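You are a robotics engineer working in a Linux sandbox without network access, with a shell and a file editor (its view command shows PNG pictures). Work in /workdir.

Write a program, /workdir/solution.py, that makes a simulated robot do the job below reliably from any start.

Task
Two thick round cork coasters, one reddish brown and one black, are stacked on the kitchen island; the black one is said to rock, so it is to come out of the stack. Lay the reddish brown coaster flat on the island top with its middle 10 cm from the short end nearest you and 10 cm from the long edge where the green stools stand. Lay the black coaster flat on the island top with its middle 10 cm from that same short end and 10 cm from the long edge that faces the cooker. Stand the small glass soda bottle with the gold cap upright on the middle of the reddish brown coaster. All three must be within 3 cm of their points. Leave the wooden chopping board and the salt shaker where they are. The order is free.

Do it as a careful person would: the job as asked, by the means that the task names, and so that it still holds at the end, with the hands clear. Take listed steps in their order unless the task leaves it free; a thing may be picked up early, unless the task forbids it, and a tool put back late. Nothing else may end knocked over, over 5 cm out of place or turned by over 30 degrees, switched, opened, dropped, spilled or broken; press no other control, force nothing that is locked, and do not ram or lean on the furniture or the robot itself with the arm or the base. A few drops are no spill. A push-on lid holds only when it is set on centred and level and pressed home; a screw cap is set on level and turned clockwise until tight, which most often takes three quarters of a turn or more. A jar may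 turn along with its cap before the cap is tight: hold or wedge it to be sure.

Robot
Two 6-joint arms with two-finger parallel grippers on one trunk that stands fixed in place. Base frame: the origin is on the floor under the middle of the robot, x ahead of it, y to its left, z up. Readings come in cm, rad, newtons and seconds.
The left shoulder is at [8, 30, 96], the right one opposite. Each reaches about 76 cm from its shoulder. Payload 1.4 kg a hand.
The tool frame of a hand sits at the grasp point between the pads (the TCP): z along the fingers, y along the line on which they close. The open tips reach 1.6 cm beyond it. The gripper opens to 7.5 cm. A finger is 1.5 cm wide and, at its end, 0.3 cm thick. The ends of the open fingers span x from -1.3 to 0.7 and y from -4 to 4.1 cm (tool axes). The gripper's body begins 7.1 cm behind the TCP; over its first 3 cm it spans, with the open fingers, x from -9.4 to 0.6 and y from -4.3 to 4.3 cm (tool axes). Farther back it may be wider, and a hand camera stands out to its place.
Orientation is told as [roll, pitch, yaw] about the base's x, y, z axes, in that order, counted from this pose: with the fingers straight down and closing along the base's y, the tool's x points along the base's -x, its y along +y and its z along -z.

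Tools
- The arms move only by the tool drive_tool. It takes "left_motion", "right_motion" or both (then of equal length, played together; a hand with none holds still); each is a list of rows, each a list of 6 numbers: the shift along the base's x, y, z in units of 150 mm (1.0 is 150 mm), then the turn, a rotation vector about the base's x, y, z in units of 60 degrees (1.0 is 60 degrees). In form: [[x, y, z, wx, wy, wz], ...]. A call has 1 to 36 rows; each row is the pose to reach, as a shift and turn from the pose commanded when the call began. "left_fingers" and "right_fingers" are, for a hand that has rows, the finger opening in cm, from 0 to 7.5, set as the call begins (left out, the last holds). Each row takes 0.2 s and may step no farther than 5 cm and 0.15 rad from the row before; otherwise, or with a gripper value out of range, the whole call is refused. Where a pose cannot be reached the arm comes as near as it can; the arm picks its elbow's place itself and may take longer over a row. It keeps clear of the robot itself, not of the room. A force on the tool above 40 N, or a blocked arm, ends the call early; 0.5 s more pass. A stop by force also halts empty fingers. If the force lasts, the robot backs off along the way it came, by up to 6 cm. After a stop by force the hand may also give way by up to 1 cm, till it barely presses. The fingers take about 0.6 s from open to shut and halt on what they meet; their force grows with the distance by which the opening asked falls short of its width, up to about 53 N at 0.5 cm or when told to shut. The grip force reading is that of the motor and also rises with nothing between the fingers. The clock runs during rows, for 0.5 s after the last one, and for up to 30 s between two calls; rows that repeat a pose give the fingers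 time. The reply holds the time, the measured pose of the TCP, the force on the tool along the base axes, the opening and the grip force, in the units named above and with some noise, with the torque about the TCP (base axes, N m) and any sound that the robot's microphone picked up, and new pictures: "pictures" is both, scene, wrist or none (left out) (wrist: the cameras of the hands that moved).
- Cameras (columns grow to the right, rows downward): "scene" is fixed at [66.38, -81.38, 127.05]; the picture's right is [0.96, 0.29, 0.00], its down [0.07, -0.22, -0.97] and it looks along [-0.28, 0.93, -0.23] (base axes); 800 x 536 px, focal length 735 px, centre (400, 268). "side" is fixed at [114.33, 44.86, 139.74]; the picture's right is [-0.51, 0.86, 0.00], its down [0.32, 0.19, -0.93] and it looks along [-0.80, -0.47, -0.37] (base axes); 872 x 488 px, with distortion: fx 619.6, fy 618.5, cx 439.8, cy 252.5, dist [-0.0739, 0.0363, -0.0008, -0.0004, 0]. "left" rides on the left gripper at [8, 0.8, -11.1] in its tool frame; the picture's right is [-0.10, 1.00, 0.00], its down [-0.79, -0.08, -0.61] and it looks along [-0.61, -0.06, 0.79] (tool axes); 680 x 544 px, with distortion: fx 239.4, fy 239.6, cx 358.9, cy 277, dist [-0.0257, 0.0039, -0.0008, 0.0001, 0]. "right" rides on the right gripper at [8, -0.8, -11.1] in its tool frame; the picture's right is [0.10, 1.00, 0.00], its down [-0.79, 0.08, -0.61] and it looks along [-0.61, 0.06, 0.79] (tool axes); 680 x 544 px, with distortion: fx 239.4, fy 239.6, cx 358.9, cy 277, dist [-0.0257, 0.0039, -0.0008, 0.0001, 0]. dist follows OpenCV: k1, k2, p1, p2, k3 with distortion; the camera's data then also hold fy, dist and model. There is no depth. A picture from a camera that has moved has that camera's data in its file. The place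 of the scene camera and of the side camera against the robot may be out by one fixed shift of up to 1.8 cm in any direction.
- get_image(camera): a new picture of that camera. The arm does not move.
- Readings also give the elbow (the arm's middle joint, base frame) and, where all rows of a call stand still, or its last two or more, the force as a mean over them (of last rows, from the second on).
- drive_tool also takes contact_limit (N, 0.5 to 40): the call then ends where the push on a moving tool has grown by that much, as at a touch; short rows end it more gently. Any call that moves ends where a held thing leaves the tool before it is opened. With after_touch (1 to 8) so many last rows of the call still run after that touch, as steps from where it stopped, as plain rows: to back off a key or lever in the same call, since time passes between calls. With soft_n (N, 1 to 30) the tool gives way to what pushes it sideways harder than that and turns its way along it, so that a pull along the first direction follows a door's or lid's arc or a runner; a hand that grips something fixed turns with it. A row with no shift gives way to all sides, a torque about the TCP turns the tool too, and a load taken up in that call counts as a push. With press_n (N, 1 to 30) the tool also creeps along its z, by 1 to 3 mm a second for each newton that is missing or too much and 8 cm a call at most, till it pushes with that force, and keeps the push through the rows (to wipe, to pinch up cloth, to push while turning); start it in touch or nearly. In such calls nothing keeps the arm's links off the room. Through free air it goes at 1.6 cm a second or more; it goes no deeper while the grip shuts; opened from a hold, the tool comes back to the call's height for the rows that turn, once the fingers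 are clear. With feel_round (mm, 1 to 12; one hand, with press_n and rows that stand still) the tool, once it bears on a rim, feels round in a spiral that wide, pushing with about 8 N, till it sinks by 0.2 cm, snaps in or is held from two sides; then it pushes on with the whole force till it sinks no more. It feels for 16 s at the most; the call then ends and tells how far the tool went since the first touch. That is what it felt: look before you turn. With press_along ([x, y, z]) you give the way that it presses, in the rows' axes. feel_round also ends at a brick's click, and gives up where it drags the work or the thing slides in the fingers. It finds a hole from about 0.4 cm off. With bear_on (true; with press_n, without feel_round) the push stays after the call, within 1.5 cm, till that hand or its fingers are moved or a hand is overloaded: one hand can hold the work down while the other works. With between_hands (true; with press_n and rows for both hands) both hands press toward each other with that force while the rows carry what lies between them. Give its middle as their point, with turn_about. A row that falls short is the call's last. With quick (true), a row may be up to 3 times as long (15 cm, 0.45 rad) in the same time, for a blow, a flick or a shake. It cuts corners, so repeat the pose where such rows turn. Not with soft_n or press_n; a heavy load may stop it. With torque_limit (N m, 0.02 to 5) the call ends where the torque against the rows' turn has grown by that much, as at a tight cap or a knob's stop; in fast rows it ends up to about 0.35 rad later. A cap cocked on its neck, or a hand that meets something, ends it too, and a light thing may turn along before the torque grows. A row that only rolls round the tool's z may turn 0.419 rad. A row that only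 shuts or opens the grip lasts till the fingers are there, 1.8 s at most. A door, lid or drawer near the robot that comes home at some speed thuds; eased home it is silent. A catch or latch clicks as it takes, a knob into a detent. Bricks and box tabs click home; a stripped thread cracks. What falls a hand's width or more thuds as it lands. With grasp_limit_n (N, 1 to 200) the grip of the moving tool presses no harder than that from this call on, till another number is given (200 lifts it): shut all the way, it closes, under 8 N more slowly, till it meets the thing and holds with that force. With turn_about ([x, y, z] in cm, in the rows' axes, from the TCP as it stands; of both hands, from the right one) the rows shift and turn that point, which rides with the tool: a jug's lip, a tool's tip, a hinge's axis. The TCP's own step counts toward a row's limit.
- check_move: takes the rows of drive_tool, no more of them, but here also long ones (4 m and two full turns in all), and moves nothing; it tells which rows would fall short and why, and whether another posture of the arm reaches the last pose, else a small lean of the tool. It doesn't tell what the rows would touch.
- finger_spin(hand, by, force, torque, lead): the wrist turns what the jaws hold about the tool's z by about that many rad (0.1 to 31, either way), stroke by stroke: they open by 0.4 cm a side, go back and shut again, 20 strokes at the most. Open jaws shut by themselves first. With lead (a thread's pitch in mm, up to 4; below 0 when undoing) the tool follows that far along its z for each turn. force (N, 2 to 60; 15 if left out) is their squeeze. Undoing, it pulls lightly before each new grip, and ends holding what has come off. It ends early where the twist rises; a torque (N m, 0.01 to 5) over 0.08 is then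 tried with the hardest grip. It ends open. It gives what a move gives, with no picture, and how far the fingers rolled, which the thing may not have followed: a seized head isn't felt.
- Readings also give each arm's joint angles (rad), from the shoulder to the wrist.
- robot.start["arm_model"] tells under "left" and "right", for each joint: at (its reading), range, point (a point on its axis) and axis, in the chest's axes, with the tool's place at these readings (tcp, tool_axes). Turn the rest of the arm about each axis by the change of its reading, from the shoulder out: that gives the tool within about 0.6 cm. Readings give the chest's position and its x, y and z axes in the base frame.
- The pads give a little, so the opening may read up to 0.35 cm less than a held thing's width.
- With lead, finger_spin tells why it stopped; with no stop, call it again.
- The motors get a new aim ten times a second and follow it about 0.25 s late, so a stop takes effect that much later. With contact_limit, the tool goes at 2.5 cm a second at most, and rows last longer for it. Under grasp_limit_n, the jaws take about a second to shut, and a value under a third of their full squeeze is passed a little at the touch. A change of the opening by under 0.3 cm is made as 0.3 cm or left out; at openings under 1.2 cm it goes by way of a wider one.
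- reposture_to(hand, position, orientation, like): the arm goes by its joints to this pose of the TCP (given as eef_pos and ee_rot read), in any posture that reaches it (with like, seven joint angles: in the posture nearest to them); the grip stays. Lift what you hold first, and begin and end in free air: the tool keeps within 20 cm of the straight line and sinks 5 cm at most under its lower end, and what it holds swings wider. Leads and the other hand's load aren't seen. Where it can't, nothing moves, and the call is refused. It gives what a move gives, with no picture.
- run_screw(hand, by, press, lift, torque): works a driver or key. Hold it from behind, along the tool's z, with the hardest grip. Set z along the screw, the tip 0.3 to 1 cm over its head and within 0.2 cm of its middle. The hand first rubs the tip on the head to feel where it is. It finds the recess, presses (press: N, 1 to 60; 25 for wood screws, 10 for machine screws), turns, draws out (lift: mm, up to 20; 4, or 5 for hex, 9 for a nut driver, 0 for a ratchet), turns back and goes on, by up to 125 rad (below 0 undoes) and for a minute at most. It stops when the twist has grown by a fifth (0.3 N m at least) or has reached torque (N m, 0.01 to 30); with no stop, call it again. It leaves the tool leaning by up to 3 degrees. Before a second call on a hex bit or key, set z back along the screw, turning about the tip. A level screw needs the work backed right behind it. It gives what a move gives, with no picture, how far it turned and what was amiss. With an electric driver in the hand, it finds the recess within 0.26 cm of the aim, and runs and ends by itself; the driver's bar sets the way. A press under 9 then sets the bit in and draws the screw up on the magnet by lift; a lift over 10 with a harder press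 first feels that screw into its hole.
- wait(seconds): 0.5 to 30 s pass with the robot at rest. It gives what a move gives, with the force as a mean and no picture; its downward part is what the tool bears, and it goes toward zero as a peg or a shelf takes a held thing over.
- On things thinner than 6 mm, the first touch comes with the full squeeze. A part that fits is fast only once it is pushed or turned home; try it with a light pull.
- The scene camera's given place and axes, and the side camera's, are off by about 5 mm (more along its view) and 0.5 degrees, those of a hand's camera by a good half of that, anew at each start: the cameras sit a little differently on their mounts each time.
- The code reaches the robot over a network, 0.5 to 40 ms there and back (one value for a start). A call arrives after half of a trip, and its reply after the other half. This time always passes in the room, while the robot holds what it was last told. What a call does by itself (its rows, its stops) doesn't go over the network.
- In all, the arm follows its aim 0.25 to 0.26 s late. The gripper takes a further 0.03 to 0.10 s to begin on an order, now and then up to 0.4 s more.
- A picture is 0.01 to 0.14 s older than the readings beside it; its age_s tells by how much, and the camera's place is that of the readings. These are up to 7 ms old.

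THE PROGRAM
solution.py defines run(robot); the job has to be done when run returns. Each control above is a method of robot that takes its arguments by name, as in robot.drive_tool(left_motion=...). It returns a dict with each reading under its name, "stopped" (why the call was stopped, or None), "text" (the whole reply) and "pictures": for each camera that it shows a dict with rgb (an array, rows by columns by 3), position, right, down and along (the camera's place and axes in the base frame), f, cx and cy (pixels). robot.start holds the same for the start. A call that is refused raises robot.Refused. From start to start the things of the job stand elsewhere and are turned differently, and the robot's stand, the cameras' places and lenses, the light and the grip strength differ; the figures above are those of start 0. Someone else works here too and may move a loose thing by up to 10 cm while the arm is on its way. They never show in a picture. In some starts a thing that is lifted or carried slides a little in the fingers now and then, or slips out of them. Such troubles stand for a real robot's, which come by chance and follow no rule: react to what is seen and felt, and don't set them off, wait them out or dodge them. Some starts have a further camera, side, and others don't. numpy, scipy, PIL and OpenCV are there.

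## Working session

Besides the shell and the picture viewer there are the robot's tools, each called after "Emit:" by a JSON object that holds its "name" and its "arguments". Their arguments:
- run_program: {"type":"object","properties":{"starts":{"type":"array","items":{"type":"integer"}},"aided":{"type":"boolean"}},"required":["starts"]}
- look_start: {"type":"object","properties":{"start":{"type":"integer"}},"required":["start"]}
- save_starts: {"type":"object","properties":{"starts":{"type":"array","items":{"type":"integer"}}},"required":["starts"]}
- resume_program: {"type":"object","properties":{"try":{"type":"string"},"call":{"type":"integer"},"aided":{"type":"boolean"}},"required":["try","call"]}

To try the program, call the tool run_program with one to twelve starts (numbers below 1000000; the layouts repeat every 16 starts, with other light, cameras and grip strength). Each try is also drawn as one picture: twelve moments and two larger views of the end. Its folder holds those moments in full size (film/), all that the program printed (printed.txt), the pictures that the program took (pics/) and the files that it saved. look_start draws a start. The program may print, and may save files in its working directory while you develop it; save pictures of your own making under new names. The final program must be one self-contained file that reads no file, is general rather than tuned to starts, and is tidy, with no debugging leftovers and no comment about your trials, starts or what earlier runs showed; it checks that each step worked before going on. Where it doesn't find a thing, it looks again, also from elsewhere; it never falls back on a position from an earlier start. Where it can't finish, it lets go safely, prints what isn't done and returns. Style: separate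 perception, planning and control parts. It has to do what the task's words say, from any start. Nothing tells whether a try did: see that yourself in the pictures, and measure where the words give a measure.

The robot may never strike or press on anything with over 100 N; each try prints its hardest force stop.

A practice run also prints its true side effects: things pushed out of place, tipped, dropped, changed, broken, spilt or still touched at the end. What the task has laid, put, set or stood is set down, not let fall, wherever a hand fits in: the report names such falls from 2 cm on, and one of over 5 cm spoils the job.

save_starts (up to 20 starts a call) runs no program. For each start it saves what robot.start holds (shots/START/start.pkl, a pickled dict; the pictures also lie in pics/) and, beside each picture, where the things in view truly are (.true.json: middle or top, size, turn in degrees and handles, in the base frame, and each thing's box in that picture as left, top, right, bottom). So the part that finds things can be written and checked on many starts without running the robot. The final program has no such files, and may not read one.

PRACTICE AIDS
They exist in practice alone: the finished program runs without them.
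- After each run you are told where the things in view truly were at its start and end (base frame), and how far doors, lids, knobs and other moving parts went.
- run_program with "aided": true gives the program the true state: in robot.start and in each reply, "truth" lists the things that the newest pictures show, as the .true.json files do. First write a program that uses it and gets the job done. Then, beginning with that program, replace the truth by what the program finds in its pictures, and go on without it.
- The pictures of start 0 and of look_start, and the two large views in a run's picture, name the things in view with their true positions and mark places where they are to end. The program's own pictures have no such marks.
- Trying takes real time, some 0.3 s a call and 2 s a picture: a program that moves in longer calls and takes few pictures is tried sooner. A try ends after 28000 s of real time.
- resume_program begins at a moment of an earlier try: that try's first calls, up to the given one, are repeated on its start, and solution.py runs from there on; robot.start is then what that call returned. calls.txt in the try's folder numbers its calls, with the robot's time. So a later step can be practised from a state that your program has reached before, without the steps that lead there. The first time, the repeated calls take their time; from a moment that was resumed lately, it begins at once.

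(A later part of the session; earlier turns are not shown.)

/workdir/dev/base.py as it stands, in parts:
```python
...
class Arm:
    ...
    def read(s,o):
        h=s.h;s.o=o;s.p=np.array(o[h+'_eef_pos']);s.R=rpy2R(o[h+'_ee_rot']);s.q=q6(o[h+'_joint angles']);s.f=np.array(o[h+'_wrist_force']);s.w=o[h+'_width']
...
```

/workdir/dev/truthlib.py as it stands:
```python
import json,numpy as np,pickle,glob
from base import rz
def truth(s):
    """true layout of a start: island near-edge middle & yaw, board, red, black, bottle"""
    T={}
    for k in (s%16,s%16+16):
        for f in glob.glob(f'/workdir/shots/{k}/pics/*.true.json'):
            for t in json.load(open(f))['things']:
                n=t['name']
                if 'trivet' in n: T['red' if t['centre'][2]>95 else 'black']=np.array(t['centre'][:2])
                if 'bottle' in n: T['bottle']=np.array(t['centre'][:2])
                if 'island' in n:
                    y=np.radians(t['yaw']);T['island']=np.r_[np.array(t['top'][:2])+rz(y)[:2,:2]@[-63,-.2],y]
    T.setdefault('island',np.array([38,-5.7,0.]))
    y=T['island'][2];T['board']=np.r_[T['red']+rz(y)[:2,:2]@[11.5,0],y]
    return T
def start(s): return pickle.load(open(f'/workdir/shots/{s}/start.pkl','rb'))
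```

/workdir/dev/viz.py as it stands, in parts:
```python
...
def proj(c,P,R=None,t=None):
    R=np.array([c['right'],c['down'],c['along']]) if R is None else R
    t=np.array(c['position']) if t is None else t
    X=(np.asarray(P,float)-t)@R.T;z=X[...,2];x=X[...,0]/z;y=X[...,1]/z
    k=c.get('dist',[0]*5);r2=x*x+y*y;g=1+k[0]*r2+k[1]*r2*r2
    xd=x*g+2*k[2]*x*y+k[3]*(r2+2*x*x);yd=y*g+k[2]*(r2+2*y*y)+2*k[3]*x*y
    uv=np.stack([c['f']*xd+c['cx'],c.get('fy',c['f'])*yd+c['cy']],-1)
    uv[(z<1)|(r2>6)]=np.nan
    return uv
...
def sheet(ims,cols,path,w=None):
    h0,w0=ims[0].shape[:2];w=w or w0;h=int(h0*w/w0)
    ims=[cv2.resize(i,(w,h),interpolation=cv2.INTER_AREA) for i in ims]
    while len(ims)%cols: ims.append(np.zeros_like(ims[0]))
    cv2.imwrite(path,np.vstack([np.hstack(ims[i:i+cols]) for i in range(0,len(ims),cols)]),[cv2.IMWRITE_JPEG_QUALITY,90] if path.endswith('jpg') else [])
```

View /workdir/dev/o.jpg

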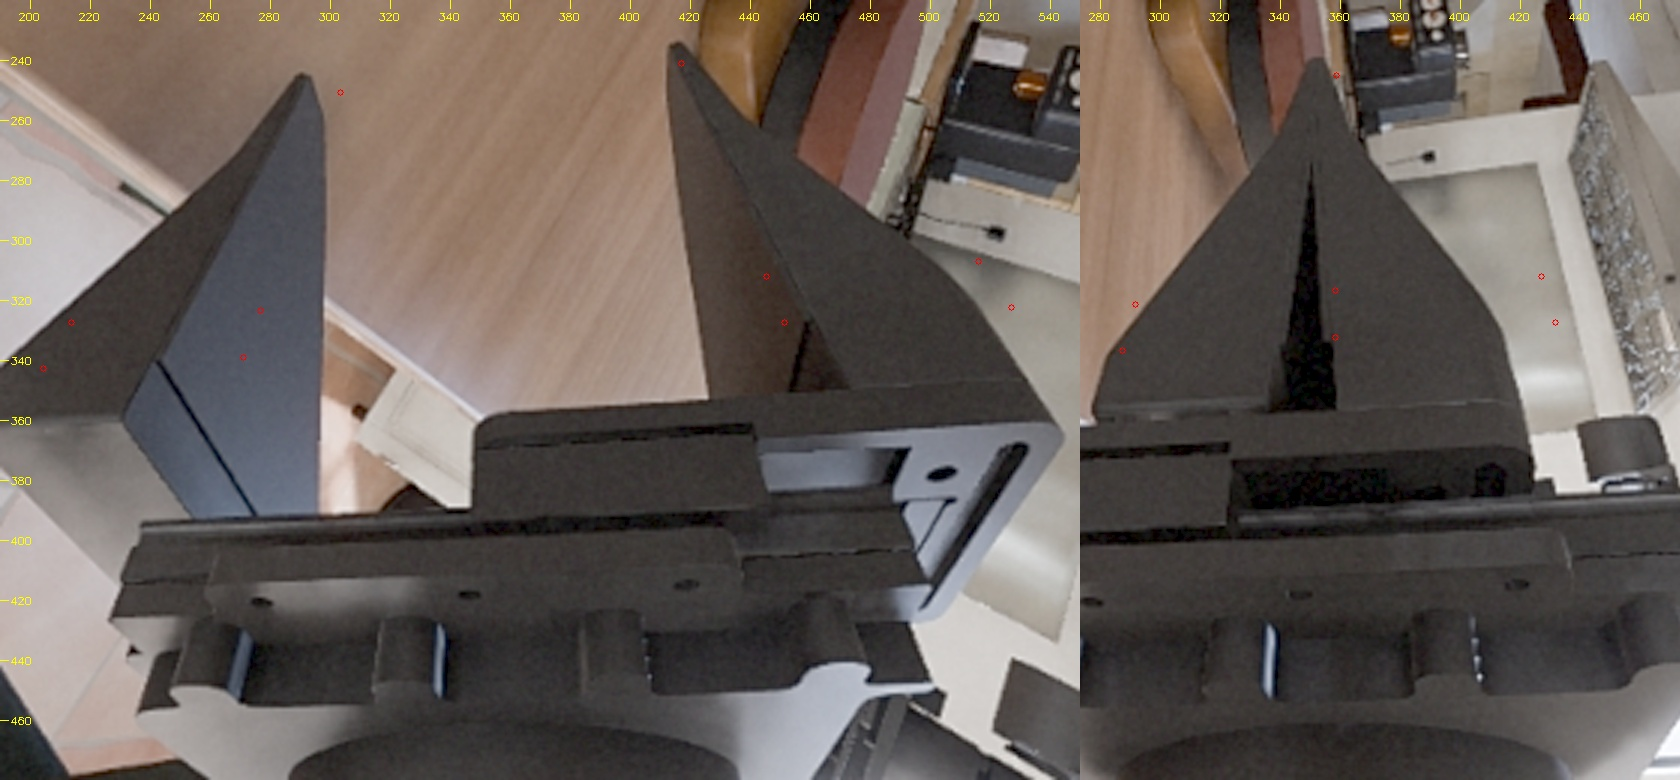

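```bash
mkdir -p /workdir/src; cd /workdir/src; cat > a_head.py <<'EOF'
"""Unstack two coasters onto their places on the island and stand the bottle on the red one.

Perception fits the known shapes (island, board, coasters, bottle) to the edges in the pictures.
The same fit tells where a hand truly is, which its motor readings do only roughly.
Planning searches hands and approach directions for reachable, collision-free poses.
Control plays those poses, looks again before every contact and checks every step.

Lengths are in cm, angles in rad unless a name or a docstring says degrees.
"""
import itertools

import cv2
import numpy as np
from scipy.spatial.transform import Rotation

# ----------------------------------------------------------------------------------------------
# The things and the task
# ----------------------------------------------------------------------------------------------
TABLE_Z = 90.0
ISLAND_LENGTH, ISLAND_WIDTH, ISLAND_SLAB = 126.0, 70.0, 3.0
BOARD_LENGTH, BOARD_WIDTH, BOARD_HEIGHT = 32.0, 24.0, 2.8
COASTER_RADIUS, COASTER_HEIGHT = 8.5, 2.4
BOTTLE_RADIUS, BOTTLE_HEIGHT = 2.7, 16.5
BOTTLE_PROFILE = np.array([[0.4, 2.7], [7.5, 2.7], [9.0, 2.45], [13.5, 1.3], [15.3, 1.25]])  # height, radius
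CAP_RADIUS, CAP_HEIGHT = 1.45, 1.0
GOAL_INSET = 10.0

HANDS = ("left", "right")
UP = np.array([0.0, 0.0, 1.0])


# ----------------------------------------------------------------------------------------------
# Geometry
# ----------------------------------------------------------------------------------------------
def turn_x(angle):
    c, s = np.cos(angle), np.sin(angle)
    return np.array([[1, 0, 0], [0, c, -s], [0, s, c]])


def turn_y(angle):
    c, s = np.cos(angle), np.sin(angle)
    return np.array([[c, 0, s], [0, 1, 0], [-s, 0, c]])


def turn_z(angle):
    c, s = np.cos(angle), np.sin(angle)
    return np.array([[c, -s, 0], [s, c, 0], [0, 0, 1]])


def turn_by(vector):
    return Rotation.from_rotvec(vector).as_matrix()


def turn_vector(matrix):
    return Rotation.from_matrix(matrix).as_rotvec()


def unit(vectors):
    return vectors / np.maximum(np.linalg.norm(vectors, axis=-1, keepdims=True), 1e-9)


def heading(angle):
    return np.array([np.cos(angle), np.sin(angle), 0.0])


def bearing(vector):
    return np.arctan2(vector[1], vector[0])


def gap_xy(a, b):
    return float(np.hypot(a[0] - b[0], a[1] - b[1]))


def ramp(value, low, high):
    return np.clip((value - low) / (high - low), 0.0, 1.0)


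class Pose:
    """A position and an orientation. a @ b composes; a.at(points) takes local points outward."""

    def __init__(self, pos=(0, 0, 0), rot=np.eye(3)):
        self.pos, self.rot = np.array(pos, float), np.array(rot, float)

    def at(self, points):
        return np.asarray(points) @ self.rot.T + self.pos

    def local(self, points):
        return (np.asarray(points) - self.pos) @ self.rot

    def __matmul__(self, other):
        return Pose(self.at(other.pos), self.rot @ other.rot)

    def inverse(self):
        return Pose(-self.pos @ self.rot, self.rot.T)

    def shifted(self, shift):
        return Pose(self.pos + shift, self.rot)

    def stepped(self, step):
        """Shifted by step[:3] and turned about its own position by step[3:], both in outer axes."""
        return Pose(self.pos + step[:3], turn_by(step[3:]) @ self.rot)

    def step_to(self, other):
        return np.r_[other.pos - self.pos, turn_vector(other.rot @ self.rot.T)]


EOF
cat > b_kin.py <<'EOF'
# ----------------------------------------------------------------------------------------------
# The robot's build
# ----------------------------------------------------------------------------------------------
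MIRROR = {"left": -1, "right": 1}
ARM_BASE = {"left": np.array([6.0, 30.0, 96.0]), "right": np.array([6.0, -30.0, 96.0])}
SHOULDER_OFFSET, UPPER_ARM, FOREARM, WRIST_LINK, ELBOW_BEND = 2.0, 26.4, 25.22, 7.4, 0.24
WRIST_TO_TCP = np.array([4.4, 0.0, 16.63])
JOINT_LOW = np.array([-2.583, -1.536, 0.035, -1.536, 0.035, -2.059])
JOINT_HIGH = np.array([3.019, 2.059, 3.054, 1.536, 3.107, 2.059])
FINGERS_DOWN = np.diag([-1.0, 1.0, -1.0])
FULL_OPEN, TIP_REACH = 7.5, 1.6
CAMERA_PLACE = np.array([8.0, 0.0, -11.1])
# One finger in tool axes, y counted outward from its pad: the blade, and the root that carries it.
FINGER_BLADE = np.array([[0.7, 0, 1.6], [-0.7, 0, 1.6], [0.7, 0.3, 1.6], [-0.7, 0.3, 1.6],
                         [1.2, 0, -5.6], [1.2, 2.8, -5.6], [1.2, 2.8, -4.4], [-5.0, 0, -4.4], [-5.0, 2.8, -4.4]])
FINGER_ROOT = np.array(list(itertools.product((-9.4, 1.2), (0.0, 2.8), (-4.4, -7.1))))
GRIPPER_BODY = np.array(list(itertools.product((-9.4, 0.6), (-4.4, 4.4), (-5.8, -10.1))))


def read_pose(reading, hand):
    turn = Rotation.from_euler("xyz", reading[hand + "_ee_rot"]).as_matrix()
    return Pose(reading[hand + "_eef_pos"], turn @ FINGERS_DOWN)


def read_joints(reading, hand):
    return np.delete(reading[hand + "_joint angles"], 2)


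def forward(hand, joints):
    """The tool's pose, and the places of shoulder, elbow, wrist pitch joint and wrist centre."""
    side = MIRROR[hand]
    swing = turn_z(side * joints[0])
    pitch = joints[1] + joints[2] + joints[3]
    slopes = np.array([np.pi / 2, joints[1], joints[1] + joints[2] - ELBOW_BEND, pitch])
    links = np.c_[np.sin(slopes), np.zeros(4), np.cos(slopes)]
    links *= np.array([SHOULDER_OFFSET, UPPER_ARM, FOREARM, WRIST_LINK])[:, None]
    chain = ARM_BASE[hand] + np.cumsum(links, axis=0) @ swing.T
    rot = swing @ turn_y(pitch) @ turn_x(side * (joints[4] - np.pi / 2)) @ turn_z(side * joints[5])
    return Pose(chain[3] + rot @ WRIST_TO_TCP, rot), chain


def inverse(hand, pose):
    """Joint angles (elbow up) for a tool pose, or None where it is beyond the arm's length."""
    side = MIRROR[hand]
    wrist = pose.at(-WRIST_TO_TCP) - ARM_BASE[hand]
    swing = bearing(wrist)
    rot = turn_z(-swing) @ pose.rot
    pitch = (np.arctan2(rot[0, 2], rot[2, 2]) + np.pi / 2) % (2 * np.pi) - np.pi / 2
    out = np.hypot(wrist[0], wrist[1]) - SHOULDER_OFFSET - WRIST_LINK * np.sin(pitch)
    high = wrist[2] - WRIST_LINK * np.cos(pitch)
    cosine = (out ** 2 + high ** 2 - UPPER_ARM ** 2 - FOREARM ** 2) / (2 * UPPER_ARM * FOREARM)
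    if abs(cosine) > 1:
        return None
    bend = np.arccos(cosine)
    shoulder = np.arctan2(out, high) - np.arctan2(FOREARM * np.sin(bend), UPPER_ARM + FOREARM * cosine)
    elbow = bend + ELBOW_BEND
    yaw, roll = -np.arcsin(np.clip(rot[1, 2], -1, 1)), np.arctan2(rot[1, 0], rot[1, 1])
    return np.array([side * swing, shoulder, elbow, pitch - shoulder - elbow, side * yaw + np.pi / 2, side * roll])


def joint_room(joints):
    """How far the joints are from their nearest limit; negative where the posture is impossible."""
    return -1.0 if joints is None else min((joints - JOINT_LOW).min(), (JOINT_HIGH - joints).min())


def pointing(azimuth, dip, roll=0):
    """Fingers along an azimuth, dip degrees below level, rolled by degrees (0: camera underneath)."""
    return turn_z(azimuth) @ turn_y(np.radians(90 + dip)) @ turn_z(np.radians(roll))


def gripper_parts(opening):
    """Corners of the gripper's convex parts, in tool axes."""
    pad = np.array([0, opening / 2, 0])
    return [GRIPPER_BODY] + [(part + pad) * [1, side, 1] for part in (FINGER_BLADE, FINGER_ROOT) for side in (1, -1)]


def arm_rods(tool, chain):
    """The arm's links, wrist motors and camera stalk as (start, end, radius)."""
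    shoulder, elbow, pitch_joint, wrist = chain
    crest = unit(np.cross(wrist - pitch_joint, np.cross(UP, tool.at(-WRIST_TO_TCP) - shoulder)))
    return [(shoulder, elbow, 4.0), (elbow, pitch_joint, 3.6), (pitch_joint, wrist, 3.4),
            (wrist, wrist + 6 * crest, 3.2), (wrist, tool.at([-4.4, 0, -10]), 3.2),
            (tool.at([-2, 0, -12]), tool.at(CAMERA_PLACE + [0.8, 0, -1]), 1.6)]


EOF
cat > c_vision.py <<'EOF'
# ----------------------------------------------------------------------------------------------
# Perception: shapes
# ----------------------------------------------------------------------------------------------
class Prism:
    """An upright slab with a rounded-rectangle footprint, centred on its origin; also a cylinder."""

    def __init__(self, length, width, corner, low, high, spacing):
        self.core, self.corner, self.low, self.high = np.array([length, width]) / 2 - corner, corner, low, high
        points, normals = [], []
        signs = [(1, 1), (-1, 1), (-1, -1), (1, -1)]
        for quarter, sign in enumerate(signs):
            centre, following = self.core * sign, self.core * signs[(quarter + 1) % 4]
            count = max(1, round(corner * np.pi / 2 / spacing))
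            for angle in (quarter + (np.arange(count) + 0.5) / count) * np.pi / 2:
                normals.append(heading(angle))
                points.append(np.r_[centre, 0] + corner * normals[-1])
            count = round(np.linalg.norm(following - centre) / spacing)
            for share in (np.arange(count) + 0.5) / max(count, 1):
                normals.append(heading((quarter + 1) * np.pi / 2))
                points.append(np.r_[centre + share * (following - centre), 0] + corner * normals[-1])
        self.ring, self.normals = np.array(points), np.array(normals)

    def edges(self, eye):
        """Visible edge points, their directions, their outward directions, and which lie on the silhouette."""
        facing = np.einsum("ij,ij->i", eye - self.ring, self.normals) > 0
        parts = []
        for level, sign in ((self.high, 1), (self.low, -1)):
            face_seen = sign * (eye[2] - level) > 0
            keep = facing | face_seen
            parts.append((self.ring[keep] + level * UP, np.cross(UP, self.normals[keep]),
                          self.normals[keep] + sign * UP, facing[keep] != face_seen))
        if not self.core.any():
            spread = np.arccos(min(1.0, self.corner / max(np.hypot(eye[0], eye[1]), 1e-6)))
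            levels = np.linspace(self.low, self.high, 6)[1:-1, None]
            for sign in (1, -1):
                normal = heading(bearing(eye) + sign * spread)
                parts.append((self.corner * normal + levels * UP, np.tile(UP, (4, 1)), np.tile(normal, (4, 1)),
                              np.ones(4, bool)))
        return [np.concatenate(column) for column in zip(*parts)]

    def footprint_gap(self, points):
        """Signed distance of points from the footprint's outline."""
        beyond = np.abs(points[..., :2]) - self.core
        return np.linalg.norm(np.maximum(beyond, 0), axis=-1) + np.minimum(beyond.max(axis=-1), 0) - self.corner

    def gap(self, points):
        """Signed distance of points from the solid."""
        side = self.footprint_gap(points)
        face = np.maximum(self.low - points[..., 2], points[..., 2] - self.high)
        return np.hypot(np.maximum(side, 0), np.maximum(face, 0)) + np.minimum(np.maximum(side, face), 0)


class BottleGlass:
    """The bottle's glass, a solid of revolution standing on its origin."""

    def edges(self, eye):
        levels = np.arange(BOTTLE_PROFILE[0, 0], BOTTLE_PROFILE[-1, 0], 0.5)
        radii = np.interp(levels, *BOTTLE_PROFILE.T)
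        slopes = np.gradient(radii, levels)
        cosine = (radii + slopes * (eye[2] - levels)) / max(np.hypot(eye[0], eye[1]), 1e-6)
        keep = np.abs(cosine) < 0.8
        angles = bearing(eye) + np.concatenate([np.arccos(cosine[keep]), -np.arccos(cosine[keep])])
        levels, radii, slopes = (np.tile(column[keep], 2)[:, None] for column in (levels, radii, slopes))
        normals = np.c_[np.cos(angles), np.sin(angles), np.zeros(len(angles))]
        return radii * normals + levels * UP, unit(slopes * normals + UP), normals, np.ones(len(angles), bool)

    def gap(self, points):
        side = np.linalg.norm(points[..., :2], axis=-1) - np.interp(points[..., 2], *BOTTLE_PROFILE.T)
        face = np.maximum(-points[..., 2], points[..., 2] - BOTTLE_HEIGHT)
        return np.hypot(np.maximum(side, 0), np.maximum(face, 0)) + np.minimum(np.maximum(side, face), 0)


class FingerOutline:
    """The outline of the fully open fingers as a hand's own camera sees it, in tool axes."""
    LINES = np.array([[[0.55, 4.20, 1.2], [0.75, 4.65, -0.4]], [[0.80, 4.85, -0.9], [1.2, 6.4, -4.2]],
                      [[-0.6, 3.75, 1.3], [-4.0, 3.75, -2.2]]])

    def edges(self, eye):
        parts = []
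        for (start, end), outward in zip(self.LINES, (1, 1, -1)):
            for side in (1, -1):
                points = np.linspace(start, end, round(np.linalg.norm(end - start) / 0.3)) * [1, side, 1]
                parts.append((points, np.tile(unit(points[-1] - points[0]), (len(points), 1)),
                              np.tile([0.0, side * outward, 0.0], (len(points), 1)), np.ones(len(points), bool)))
        return [np.concatenate(column) for column in zip(*parts)]


COASTER_SHAPE = Prism(2 * COASTER_RADIUS, 2 * COASTER_RADIUS, COASTER_RADIUS, 0, COASTER_HEIGHT, 0.5)
CAP_SHAPE = Prism(2 * CAP_RADIUS, 2 * CAP_RADIUS, CAP_RADIUS, BOTTLE_HEIGHT - CAP_HEIGHT, BOTTLE_HEIGHT, 0.3)
# For each kind of thing: its parts as (shape, material). A thing's origin is the middle of its underside,
# the island's that of its top.
PARTS = {
    "island": [(Prism(ISLAND_LENGTH, ISLAND_WIDTH, 0.3, -ISLAND_SLAB, 0, 1.0), "wood")],
    "board": [(Prism(BOARD_LENGTH, BOARD_WIDTH, 2.0, 0, BOARD_HEIGHT, 0.7), "board")],
    "red": [(COASTER_SHAPE, "red")],
    "black": [(COASTER_SHAPE, "black")],
    "bottle": [(BottleGlass(), "glass"), (CAP_SHAPE, "gold")],
    "fingers": [(FingerOutline(), "finger")],
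}


class Body:
    """Something whose pose is estimated: the estimate, and what was expected before looking."""

    def __init__(self, kind, pose):
        self.kind, self.pose = kind, pose
        self.expect()

    def expect(self, shift=0.0, rise=0.0, tilt=0.0, spin=0.0):
        """Take the estimate as expected, uncertain by so many cm and degrees; all zero holds it fixed."""
        self.expected = self.pose
        self.spread = np.r_[shift, shift, rise, np.radians([tilt, tilt, spin])]
        return self

    @property
    def pos(self):
        return self.pose.pos

    @property
    def tilt(self):
        return np.degrees(np.arccos(np.clip(self.pose.rot[2, 2], -1, 1)))

    def gap(self, points):
        return PARTS[self.kind][0][0].gap(self.pose.local(points))

    def surprise(self):
        """The estimate's departure from the expected pose in units of the spread, for the free axes."""
        free = self.spread > 0
        return self.expected.step_to(self.pose)[free] / self.spread[free]


# ----------------------------------------------------------------------------------------------
# Perception: pictures
# ----------------------------------------------------------------------------------------------
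def likeness(material, colour):
    """How much colours (log brightness, log red/green, log green/blue) look like a material, 0 to 1."""
    light, red, yellow = np.moveaxis(colour, -1, 0)
    if material == "red":
        return ramp(red - 0.7 * yellow, 0.17, 0.30)
    if material == "black":
        return ramp(red + 0.5 * yellow, 0.27, 0.14) * ramp(red, -0.2, -0.1) * ramp(light, 5.0, 4.6)
    if material == "finger":
        return ramp(np.abs(red) + np.abs(yellow), 0.4, 0.25)
    if material == "gold":
        return ramp(yellow, 0.45, 0.9) * ramp(red, 0.1, 0.25)
    if material == "board":
        return ramp(yellow, 0.12, 0.3) * ramp(red, 0.1, 0.2) * ramp(red - 0.7 * yellow, 0.25, 0.15)
    if material == "wood":
        return ramp(red, 0.03, 0.1) * ramp(red, 0.5, 0.38) * ramp(yellow, 0.55, 0.38) * ramp(light, 3.5, 3.9)
    if material == "green":
        return ramp(red, -0.01, -0.06) * ramp(yellow, 0.0, 0.06)
    return np.ones_like(light)


def picture_pose(picture):
    return Pose(picture["position"], np.array([picture["right"], picture["down"], picture["along"]]).T)


class View:
    """One picture. Its camera sits at `mount` on `carrier`, a Body: a hand's tool, or a fixed camera itself."""

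    def __init__(self, picture, carrier, mount):
        self.carrier, self.mount = carrier, mount
        self.focal = np.array([picture["f"], picture.get("fy", picture["f"])])
        self.centre = np.array([picture["cx"], picture["cy"]]) - 0.5
        self.distortion = np.asarray(picture.get("dist", np.zeros(5)), float)
        log = np.log(cv2.GaussianBlur(picture["rgb"].astype(np.float32), (0, 0), 0.6) + 16)
        self.colour = np.dstack([log.mean(axis=2), log[..., 0] - log[..., 1], log[..., 1] - log[..., 2]])
        self.robot_depth = np.full(log.shape[:2], np.inf, np.float32)

    @property
    def camera(self):
        return self.carrier.pose @ self.mount

    def project(self, points):
        """Pixels and depths of points."""
        local = self.camera.local(points)
        depth = local[..., 2]
        x, y = (np.clip(local[..., axis] / np.maximum(depth, 0.1), -3, 3) for axis in (0, 1))
        k1, k2, p1, p2, k3 = self.distortion
        r2 = x * x + y * y
        scale = 1 + r2 * (k1 + r2 * (k2 + r2 * k3))
        bent = np.stack([x * scale + 2 * p1 * x * y + p2 * (r2 + 2 * x * x),
                         y * scale + p1 * (r2 + 2 * y * y) + 2 * p2 * x * y], axis=-1)
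        return bent * self.focal + self.centre, depth

    def mask(self, corners, radius=0.0):
        """Mark the picture as covered by the robot within the hull of these corners, widened by a radius."""
        pixels, depth = self.project(corners)
        ahead = depth > max(radius, 1.0)
        if ahead.sum() < 2 or np.abs(pixels[ahead]).max() > 3000:
            return
        pixels, depth = pixels[ahead], depth[ahead]
        circle = np.array([heading(angle)[:2] for angle in np.arange(8) * np.pi / 4])
        rim = pixels[:, None] + circle * (radius * self.focal[0] / depth + 3)[:, None, None]
        cover = np.zeros(self.robot_depth.shape, np.uint8)
        cv2.fillConvexPoly(cover, cv2.convexHull(rim.reshape(-1, 2).astype(np.int32)), 1)
        self.robot_depth[cover > 0] = np.minimum(self.robot_depth[cover > 0], depth.min() - radius)

    def shows(self, pixels, depth):
        """Which of these projected points are in the picture and not behind the robot."""
        size = np.array(self.robot_depth.shape[::-1])
        inside = (depth > 3) & (pixels > 3).all(axis=-1) & (pixels < size - 4).all(axis=-1)
        column, row = np.moveaxis(np.clip(pixels, 0, size - 1).astype(int), -1, 0)
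        return inside & (depth < self.robot_depth[row, column])

    def colours(self, pixels):
        """Interpolated colours at a two-dimensional array of pixels."""
        return cv2.remap(self.colour, pixels.astype(np.float32), None, cv2.INTER_LINEAR,
                         borderMode=cv2.BORDER_REPLICATE)


# ----------------------------------------------------------------------------------------------
# Perception: fitting shapes to edges
# ----------------------------------------------------------------------------------------------
EDGE_NOISE = {"wood": 1.5, "board": 3.0, "red": 1.0, "black": 1.2, "glass": 1.5, "gold": 1.0, "finger": 1.0}  # px
SAMPLE_SPACING = 5.0  # px


class Contour:
    """Points on the visible edges of one part of a body in one view, with the picture's edges near them."""

    def __init__(self, view, body, shape, material, others, reach):
        self.view, self.body, self.material = view, body, material
        eye = view.camera.pos
        points, along, outward, silhouette = shape.edges(body.pose.local(eye))
        world = body.pose.at(points)
        pixels, depth = view.project(world)
        keep = view.shows(pixels, depth)
        for other in others:
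            if keep.any():
                keep[keep] = ~hidden_by(other, world[keep], eye)
        travelled = np.cumsum(np.r_[0, np.linalg.norm(np.diff(pixels, axis=0), axis=1)])
        keep &= np.diff(np.r_[-1, travelled // (SAMPLE_SPACING / (2 if material == "gold" else 1))]) > 0
        self.points, self.pixels, self.silhouette = points[keep], pixels[keep], silhouette[keep]
        self.offsets = np.arange(-reach, reach + 1.0)
        if len(self.points):
            tangent, out = (view.project(body.pose.at(self.points + 0.05 * way[keep]))[0] - self.pixels
                            for way in (along, outward))
            normals = unit(tangent)[:, ::-1] * [1, -1]
            self.normals = normals * np.where(np.einsum("ij,ij->i", normals, out) < 0, -1, 1)[:, None]
            self.strength = self.measure(depth[keep])

    def measure(self, depth):
        """Edge strength (0 to 1) for each point at each offset along its normal."""
        pad = 4
        offsets = np.arange(self.offsets[0] - pad, self.offsets[-1] + pad + 1)
        line = self.pixels[:, None] + offsets[None, :, None] * self.normals[:, None]
        across = self.normals[:, None, ::-1] * [1, -1]
        colour = np.mean([self.view.colours(line + shift * across) for shift in (-2, -1, 0, 1, 2)], axis=0)

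        def at(shift):
            return colour[:, pad + shift:colour.shape[1] - pad + shift]

        contrast = np.linalg.norm((at(1) + 0.5 * at(2) - at(-1) - 0.5 * at(-2)) / 1.5 * [1, 2.5, 2], axis=-1)
        inner, outer = (likeness(self.material, (at(2 * sign) + at(3 * sign) + at(4 * sign)) / 3) for sign in (-1, 1))
        if self.material in ("red", "black", "gold"):
            fitting = np.where(self.silhouette[:, None], inner * (1 - 0.7 * outer), 0.6 * inner * outer)
        else:
            fitting = (0.15 + 0.85 * inner) * np.where(self.silhouette[:, None], 1.0, 0.15 + 0.85 * outer)
        seen = self.view.shows(line[:, pad:-pad], depth[:, None])
        return contrast / (contrast + 0.12) * fitting * seen

    def position(self):
        """Where the points lie along their normals with the present estimates, in px."""
        pixels = self.view.project(self.body.pose.at(self.points))[0]
        return np.einsum("ij,ij->i", pixels - self.pixels, self.normals)

    def slopes(self, columns, count):
        """How position() changes with the free pose axes, each in units of its spread."""
        world = self.body.pose.at(self.points)
        here = self.view.project(world)[0]
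        pull = np.stack([np.einsum("ij,ij->i", self.view.project(world + 0.01 * axis)[0] - here, self.normals)
                         for axis in np.eye(3)], axis=1) / 0.01
        slopes = np.zeros((len(world), count))
        for body, sign in ((self.body, 1), (self.view.carrier, -1)):
            if body in columns:
                full = np.c_[pull, np.cross(world - body.pos, pull)] * body.spread
                slopes[:, columns[body]] = sign * full[:, body.spread > 0]
        return slopes

    def nearest_edges(self, width):
        """For each point the offset and the strength of the best edge within about `width` px of it."""
        strength = self.strength
        peaks = (strength[:, 1:-1] >= strength[:, :-2]) & (strength[:, 1:-1] > strength[:, 2:])
        closeness = np.exp(-0.5 * ((self.offsets[1:-1] - self.position()[:, None]) / width) ** 2)
        best = np.argmax(strength[:, 1:-1] * peaks * closeness, axis=1)
        rows = np.arange(len(best))
        before, top, after = (strength[rows, best + k] for k in range(3))
        fine = np.clip(0.5 * (after - before) / np.maximum(2 * top - before - after, 1e-6), -0.5, 0.5)
        return self.offsets[best + 1] + fine, top * peaks[rows, best]


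def hidden_by(body, points, eye):
    """Which points a body hides from the eye."""
    rays = eye - points
    lengths = np.linalg.norm(rays, axis=1, keepdims=True)
    nearest = np.einsum("ij,ij->i", body.pos - points, rays / lengths)[:, None]
    steps = np.clip(nearest + np.linspace(-20, 20, 41), 0.6, lengths)
    return body.gap(points[:, None] + steps[..., None] * (rays / lengths)[:, None]).min(axis=1) < 0.1


class Fit:
    """Adjusts the free poses of bodies and cameras until the bodies' edges lie on the pictures' edges."""

    def __init__(self, views, bodies):
        self.views, self.bodies = views, bodies
        self.columns, self.count = {}, 0
        for body in bodies + [view.carrier for view in views]:
            size = int((body.spread > 0).sum())
            if size and body not in self.columns:
                self.columns[body] = slice(self.count, self.count + size)
                self.count += size
        self.contours = []

    def trace(self, reach):
        self.contours = []
        for view, body in itertools.product(self.views, self.bodies):
            others = [other for other in self.bodies if other is not body and other.kind not in ("island", "fingers")]
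            for shape, material in PARTS[body.kind]:
                contour = Contour(view, body, shape, material, others, reach)
                if len(contour.points) > 2:
                    self.contours.append(contour)

    def surprise(self):
        return np.concatenate([body.surprise() for body in self.columns])

    def apply(self, step):
        for body, columns in self.columns.items():
            full = np.zeros(6)
            full[body.spread > 0] = step[columns]
            body.pose = body.pose.stepped(full * body.spread)

    def search(self, reach):
        """A wide random search that narrows round after round; it gets past edges that merely lie nearer."""
        self.trace(reach)
        if not self.contours:
            return self
        slopes = np.concatenate([contour.slopes(self.columns, self.count) for contour in self.contours])
        strength = np.concatenate([c.strength / EDGE_NOISE[c.material] for c in self.contours]).astype(np.float32)
        rows, start = np.arange(len(strength)), self.surprise()
        random = np.random.default_rng(0)
        mean, scatter = -start, np.eye(self.count)
        for blur in np.geomspace(reach / 7, 1.0, 14):
            size = 2 * int(blur / 2) + 1
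            table = cv2.GaussianBlur(cv2.dilate(strength, np.ones((1, size))), (0, 1), blur * 0.6)
            trials = random.multivariate_normal(mean, scatter, 700, method="cholesky")
            places = np.clip(np.rint(trials @ slopes.T).astype(int) + reach, 0, 2 * reach)
            scores = table[rows, places].sum(axis=1) - 0.5 * ((trials + start) ** 2).sum(axis=1)
            best = trials[np.argsort(-scores)[:60]]
            mean = best.mean(axis=0)
            scatter = 0.85 * np.atleast_2d(np.cov(best.T)) + 0.25 * scatter
        self.apply(mean)
        return self

    def refine(self, widths=(4.0, 2.5, 1.5)):
        """Robust least squares on the nearest edges."""
        for width in widths:
            self.trace(int(2.5 * width) + 2)
            for _ in range(3 if self.count else 0):
                normal, gradient = np.eye(self.count), -self.surprise()
                for contour in self.contours:
                    target, strength = contour.nearest_edges(width)
                    miss = target - contour.position()
                    weight = strength / (1 + (miss / width) ** 2) ** 2 / EDGE_NOISE[contour.material] ** 2
                    slopes = contour.slopes(self.columns, self.count)
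                    normal += slopes.T @ (slopes * weight[:, None])
                    gradient += slopes.T @ (weight * miss)
                self.apply(np.linalg.solve(normal, gradient))
        return self

    def support(self, body, view=None):
        """How many of a body's silhouette points lie on a fitting edge, and what share of the visible ones that is."""
        hits = []
        for contour in self.contours:
            if contour.body is body and view in (None, contour.view):
                target, strength = contour.nearest_edges(2.0)
                hit = (np.abs(target - contour.position()) < 2.0) & (strength > 0.15)
                hits.extend(hit[contour.silhouette])
        return int(np.sum(hits)), float(np.sum(hits)) / max(len(hits), 1)


EOF
cd ../dev; cat > lab.py <<'EOF'
import sys,glob,pickle,time,json,os
exec(''.join(open(f).read() for f in sorted(glob.glob('/workdir/src/[a-y]_*.py'))))
np.set_printoptions(precision=2,suppress=True,linewidth=170)
from truthlib import truth,start
from viz import sheet
def true_bodies(s):
    T=truth(s);y=T['island'][2];Rz=turn_z(y)
    return dict(island=Body('island',Pose(np.r_[T['island'][:2],90]+63*heading(y),Rz)),board=Body('board',Pose(np.r_[T['board'][:2],90],Rz)),
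      red=Body('red',Pose(np.r_[T['red'],95.2])),black=Body('black',Pose(np.r_[T['black'],92.8])),bottle=Body('bottle',Pose(np.r_[T['bottle'],90])))
def paint(fit,view,rgb,k=1,box=None):
    im=cv2.resize((255*(rgb[...,::-1]/255.)**.75).astype(np.uint8),None,fx=k,fy=k,interpolation=cv2.INTER_CUBIC)
    for c in fit.contours:
        if c.view is not view: continue
        t,s=c.nearest_edges(2.);p=c.position()
        for u,n,a,b,w in zip(c.pixels,c.normals,p,t,s):
            ok=abs(a-b)<2 and w>.15
            cv2.circle(im,tuple((((u+n*a+.5)*k-.5)*16).astype(int)),16,(0,255,0) if ok else (255,0,255),-1,cv2.LINE_AA,4)
    if box: im=im[box[1]*k:box[3]*k,box[0]*k:box[2]*k]
    return im
EOF
cat > t_fing.py <<'EOF'
from lab import *
def fview(o,h,carrier):
    c=o['pictures'][h];m=read_pose(o,h).inverse()@picture_pose(c)
    m.pos=CAMERA_PLACE+[0,-.8*MIRROR[h],0]
    if carrier is None: carrier=Body('camera',m).expect(.35,.35,.3,.3)
    return View(c,carrier,Pose())
ims=[];res=[];D=[]
for s in range(32):
    o=start(s)
    for h in HANDS:
        v=fview(o,h,None);F=Body('fingers',Pose());f=Fit([v],[F]).search(24).refine()
        d=v.carrier.expected.step_to(v.carrier.pose);D.append(np.r_[d[:3]*[1,-MIRROR[h],1],f.support(F)[1]])
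        c=f.contours[0];t,w=c.nearest_edges(3.);res.append(np.c_[c.points[:,0],np.abs(c.points[:,1]),c.points[:,2],t-c.position(),w])
        if s<3: ims.append(paint(f,v,o['pictures'][h]['rgb'],2,(180,210,540,400)))
D=np.array(D);print(np.median(D,0),D.std(0),np.sort(D[:,3])[:8])
R=np.vstack(res)
for k in np.unique(R[:,:3].round(2),axis=0):
    m=(np.abs(R[:,:3]-k).max(1)<.01)&(R[:,4]>.2);print(k,m.sum(),np.median(R[m,3]).round(2),end=' | ')
sheet(ims,2,'o.jpg')
EOF
python3 t_fing.py
```

```text
[ 0.47 -0.02  0.82  0.6 ] [0.22 0.17 0.25 0.05] [0.45 0.49 0.5  0.52 0.53 0.54 0.54 0.55]
[-4.    3.75 -2.2 ] 105 -2.76 | [-3.77  3.75 -1.97] 111 -2.46 | [-3.55  3.75 -1.73] 115 -2.17 | [-3.32  3.75 -1.5 ] 119 -1.88 | [-3.09  3.75 -1.27] 121 -1.57 | [-2.87  3.75 -1.03] 120 -1.22 | [-2.64  3.75 -0.8 ] 128 -0.87 | [-2.41  3.75 -0.57] 128 -0.65 | [-2.19  3.75 -0.33] 128 -0.37 | [-1.96  3.75 -0.1 ] 128 -0.09 | [-1.73  3.75  0.13] 128 0.19 | [-1.51  3.75  0.37] 128 0.44 | [-1.28  3.75  0.6 ] 128 0.74 | [-1.05  3.75  0.83] 128 0.97 | [-0.83  3.75  1.07] 128 1.04 | [-0.6   3.75  1.3 ] 127 1.11 | [0.55 4.2  1.2 ] 105 -1.55 | [0.59 4.29 0.88] 40 0.39 | [0.63 4.38 0.56] 114 0.89 | [0.67 4.47 0.24] 118 2.87 | [ 0.71  4.56 -0.08] 119 2.43 | [ 0.75  4.65 -0.4 ] 120 2.61 | [ 0.8   4.85 -0.9 ] 127 1.99 | [ 0.84  4.99 -1.2 ] 128 1.35 | [ 0.87  5.13 -1.5 ] 128 0.56 | [ 0.91  5.27 -1.8 ] 128 -0.23 | [ 0.95  5.41 -2.1 ] 128 -0.98 | [ 0.98  5.55 -2.4 ] 126 -1.89 | [ 1.02  5.7  -2.7 ] 127 -2.69 | [ 1.05  5.84 -3.  ] 114 -3.39 | [ 1.09  5.98 -3.3 ] 77 -3.73 | [ 1.13  6.12 -3.6 ] 49 -2.2 | [ 1.16  6.26 -3.9 ] 38 -0.38 | [ 1.2  6.4 -4.2] 40 0.17 | 
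```

View /workdir/dev/o.jpg

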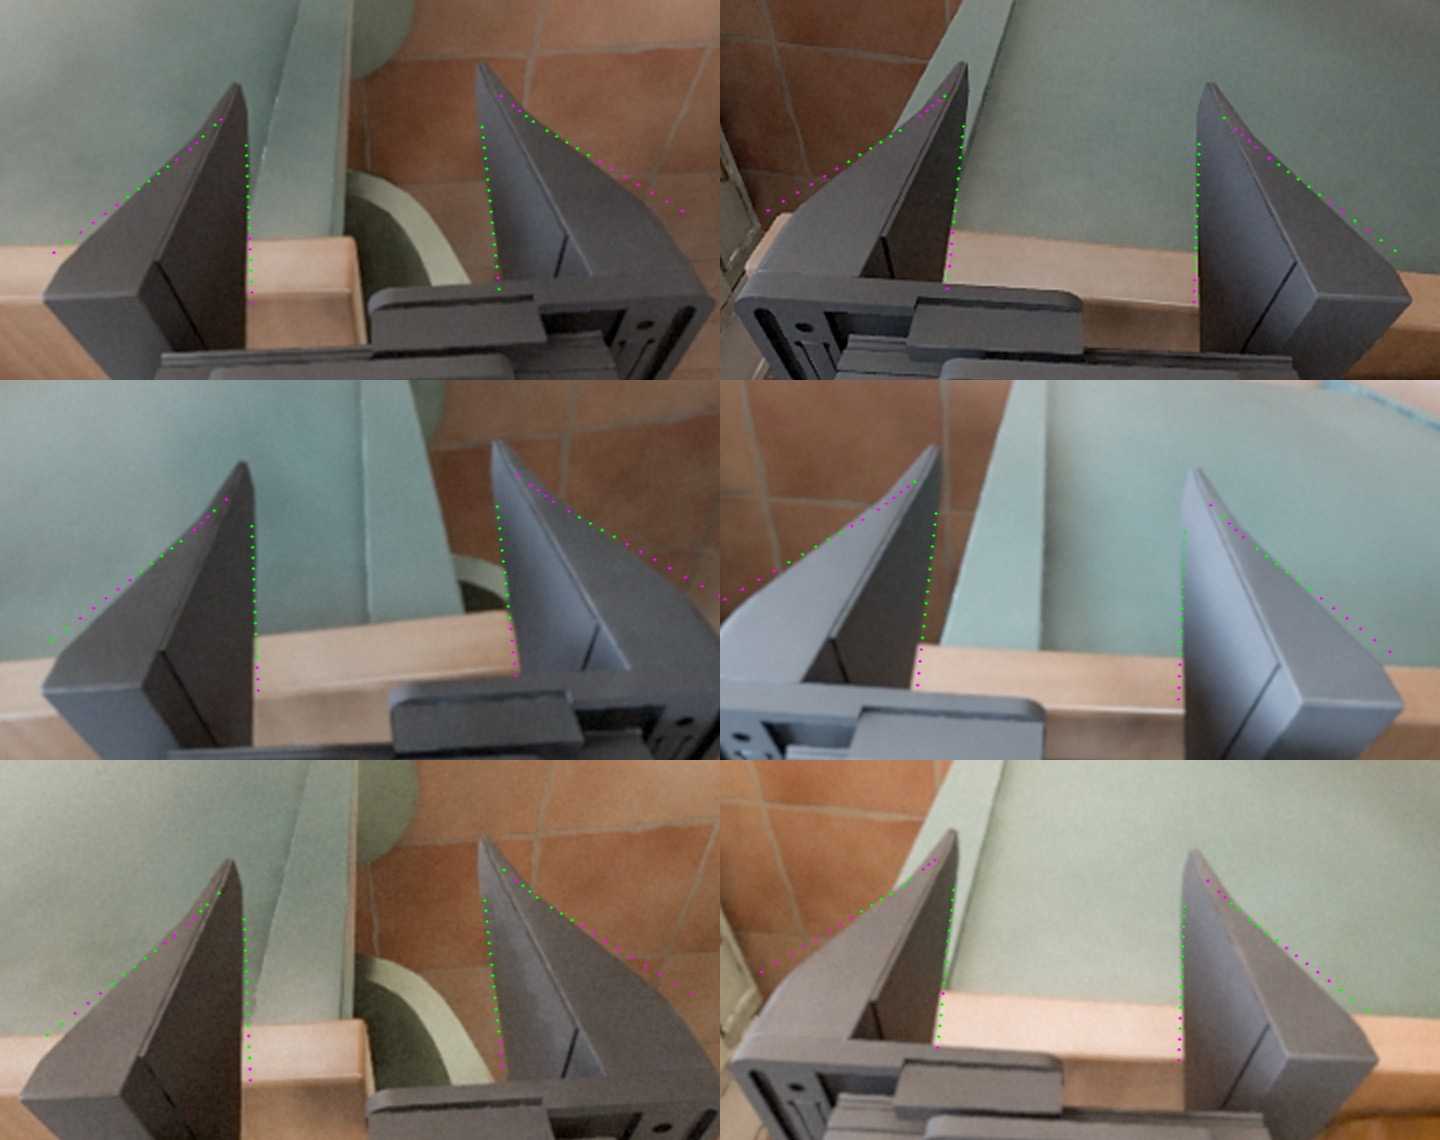

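```bash
cd /workdir/dev; cat > t_fing2.py <<'EOF'
from lab import *
def fview(o,h):
    c=o['pictures'][h];m=read_pose(o,h).inverse()@picture_pose(c)
    m.pos=CAMERA_PLACE+[0,-.8*MIRROR[h],0]
    return View(c,Body('camera',m).expect(.35,.35,.3,.3),Pose())
V=[(h,fview(start(s),h),start(s)['pictures'][h]['rgb']) for s in range(32) for h in HANDS]
v=V[0][1]
def back(u,axis,val):
    d=v.camera.rot@np.r_[(np.array(u)-v.centre)/v.focal,1];e=v.camera.pos
    return (e+d*(val-e[axis])/d[axis])*[1,-1,1]
px=lambda x,y:(x/2+180,y/2+210)
tip=back(px(234,86),1,-3.9);print(tip)
Ls=np.array([[back(px(229,91),0,.6),back(px(200,133),0,.8)],[back(px(190,143),0,.8),back(px(70,254),0,1.2)],[back(px(247,112),1,-3.75),back(px(251,290),1,-3.75)],[back(px(240,86),1,-3.75),back(px(245,103),1,-3.75)]])
print(Ls)
OUT=(1,1,-1,-1)
class FO:
    def edges(self,eye):
        parts=[]
        for (a,b),o in zip(Ls,OUT):
            for side in (1,-1):
                P=np.linspace(a,b,max(3,round(np.linalg.norm(b-a)/.3)))*[1,side,1]
                parts.append((P,np.tile(unit(P[-1]-P[0]),(len(P),1)),np.tile([0.,side*o,0],(len(P),1)),np.ones(len(P),bool)))
        return [np.concatenate(c) for c in zip(*parts)]
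PARTS['fingers']=[(FO(),'finger')]
for it in range(6):
    D=[];rows=[];ims=[]
    for h,v,rgb in V:
        v.carrier.pose=v.carrier.expected;F=Body('fingers',Pose());f=Fit([v],[F]).search(24).refine()
        d=v.carrier.expected.step_to(v.carrier.pose);D.append(np.r_[d[:3]*[1,-MIRROR[h],1],f.support(F)[1],np.degrees(d[3:])])
        c=f.contours[0];t,w=c.nearest_edges(3.)
        P=c.points;pull=np.stack([np.einsum('ij,ij->i',v.project(P+.01*a)[0]-v.project(P)[0],c.normals) for a in np.eye(3)],1)/.01
        sg=np.sign(P[:,1]);pull[:,1]*=sg
        rows.append(np.c_[P[:,0],np.abs(P[:,1]),P[:,2],t-c.position(),w,pull])
        if len(ims)<4: ims.append(paint(f,v,rgb,2,(180,210,540,400)))
    D=np.array(D);print(D.mean(0),D.std(0),np.sort(D[:,3])[:4])
    R=np.vstack(rows)
    for k,(a,b) in enumerate(Ls):
        s=(R[:,:3]-a)@(b-a)/((b-a)@(b-a));m=(np.linalg.norm(a+s[:,None]*(b-a)-R[:,:3],axis=1)<1e-3)&(s>-.01)&(s<1.01)&(R[:,4]>.2)&(np.abs(R[:,3])<4)
        ax=1 if k<2 else 0
        A=np.c_[1-s[m],s[m]]*R[m,5+ax][:,None];x=np.linalg.lstsq(A,R[m,3],rcond=None)[0];Ls[k,:,ax]+=np.clip(x,-.3,.3);print('  ',k,x,R[m,3].std().round(2),end='')
    Ls[:,:,0]-=D[:,0].mean();Ls[:,:,2]-=D[:,2].mean();print()
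print(Ls.round(2).tolist());sheet(ims,2,'o.jpg')
EOF
python3 t_fing2.py
```

```text
[0.26 3.9  1.87]
[[[ 0.6   3.79  1.04]
  [ 0.8   4.02 -1.25]]

 [[ 0.8   4.17 -1.64]
  [ 1.2   5.34 -5.33]]

 [[-0.81  3.75  1.93]
  [-4.57  3.75 -2.34]]

 [[ 0.17  3.75  1.99]
  [-0.49  3.75  1.99]]]
[-0.32 -0.07  0.5   0.93  0.05 -0.27  0.  ] [0.24 0.17 0.31 0.04 0.44 0.08 0.16] [0.82 0.83 0.84 0.88]
   0 [0.04 0.07] 0.64   1 [ 0.03 -0.05] 0.57   2 [-0.31  0.58] 1.15   3 [-4.14  5.64] 0.5
[-0.07 -0.11  0.07  0.97  0.04 -0.03  0.03] [0.22 0.15 0.26 0.04 0.52 0.09 0.1 ] [0.84 0.86 0.87 0.89]
   0 [0.01 0.  ] 0.56   1 [ 0.01 -0.01] 0.37   2 [-0.12  0.25] 0.83   3 [2.28 0.19] 0.59
[ 0.01 -0.12 -0.03  0.98  0.04 -0.    0.01] [0.22 0.15 0.26 0.03 0.52 0.09 0.08] [0.86 0.87 0.88 0.9 ]
   0 [0.01 0.  ] 0.57   1 [-0.  0.] 0.34   2 [0.02 0.04] 0.68   3 [1.11 4.44] 0.57
[ 0.01 -0.11 -0.02  0.96  0.04  0.    0.01] [0.22 0.15 0.26 0.03 0.51 0.09 0.07] [0.86 0.86 0.89 0.89]
   0 [0. 0.] 0.58   1 [-0.  0.] 0.33   2 [0.02 0.02] 0.68   3 [-8.36 -7.02] 1.2
[ 0.01 -0.11 -0.02  0.98  0.04  0.    0.  ] [0.22 0.15 0.26 0.03 0.51 0.09 0.08] [0.87 0.87 0.87 0.9 ]
   0 [0. 0.] 0.55   1 [-0.  0.] 0.33   2 [0.03 0.02] 0.69   3 [-1.7   0.16] 0.63
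[ 0.01 -0.11 -0.02  0.98  0.04 -0.    0.01] [0.22 0.15 0.26 0.03 0.51 0.09 0.09] [0.87 0.89 0.89 0.92]
   0 [0. 0.] 0.56   1 [-0.  0.] 0.33   2 [0.03 0.02] 0.67   3 [-1.64  3.61] 0.53
[[[0.96, 3.85, 0.57], [1.16, 4.1, -1.72]], [[1.16, 4.21, -2.11], [1.56, 5.28, -5.8]], [[-0.78, 3.75, 1.46], [-3.56, 3.75, -2.81]], [[-0.06, 3.75, 1.51], [0.83, 3.75, 1.52]]]
```

View /workdir/dev/o.jpg

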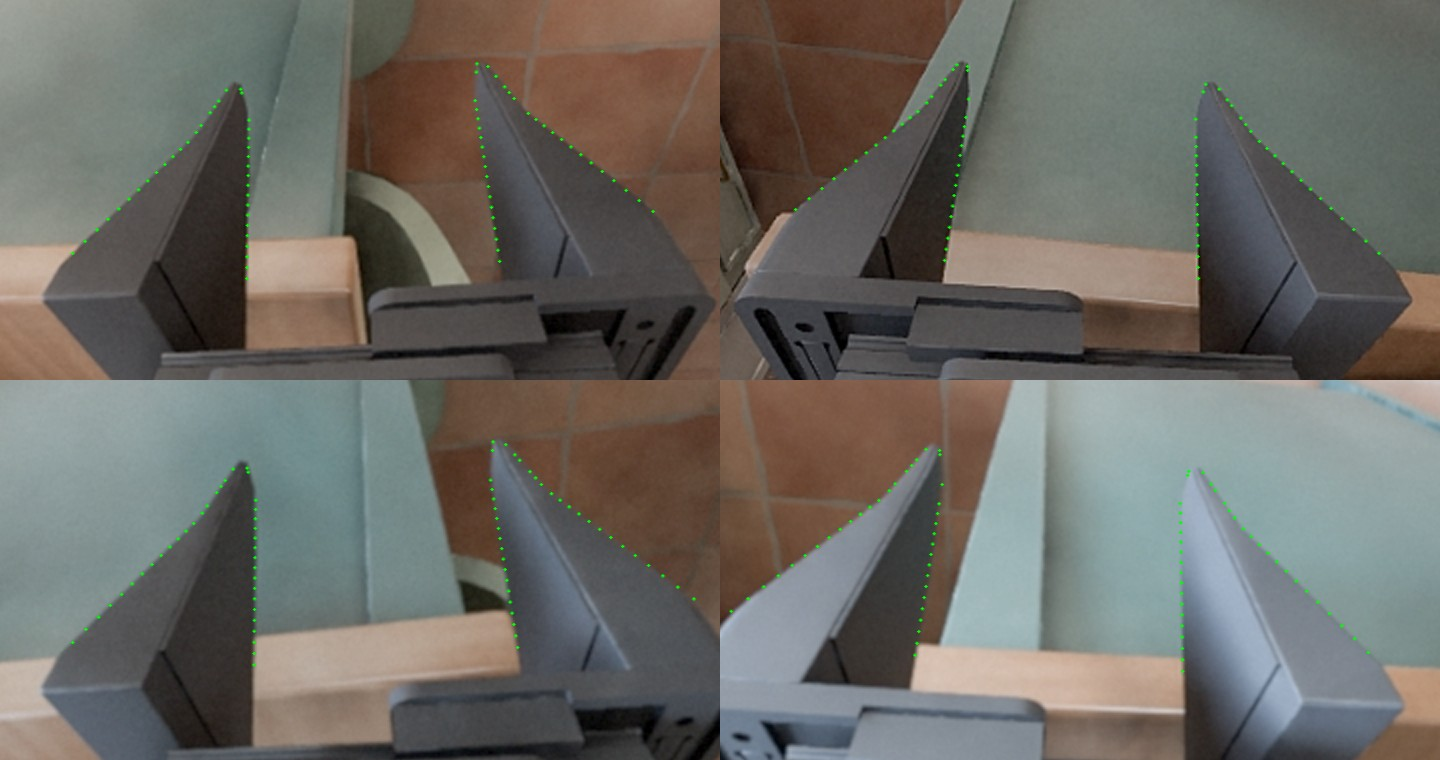

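```bash
cd /workdir/dev; sed -i 's/back(px(229,91),0,.6),back(px(200,133),0,.8)\],\[back(px(190,143),0,.8),back(px(70,254),0,1.2)/back(px(229,91),0,.0),back(px(200,133),0,.0)],[back(px(190,143),0,.0),back(px(70,254),0,-.3)/; s/,\[back(px(240,86),1,-3.75),back(px(245,103),1,-3.75)\]\])/])/; s/OUT=(1,1,-1,-1)/OUT=(1,1,-1)/' t_fing2.py; python3 t_fing2.py | tail -5
```

```text
[-0.    0.01 -0.    0.98  0.01  0.05 -0.01] [0.24 0.18 0.26 0.03 0.23 0.07 0.16] [0.88 0.9  0.9  0.9 ]
   0 [-0. -0.] 0.47   1 [-0.01 -0.  ] 0.52   2 [0. 0.] 0.65
[-0.    0.01 -0.    0.98  0.01  0.05 -0.01] [0.24 0.18 0.26 0.03 0.23 0.07 0.16] [0.88 0.9  0.9  0.9 ]
   0 [-0. -0.] 0.48   1 [-0. -0.] 0.52   2 [0. 0.] 0.64
[[[0.37, 4.21, 1.39], [0.37, 4.6, -0.79]], [[0.37, 4.77, -1.23], [0.07, 6.54, -4.69]], [[-0.9, 3.75, 1.29], [-3.66, 3.75, -2.97]]]
```

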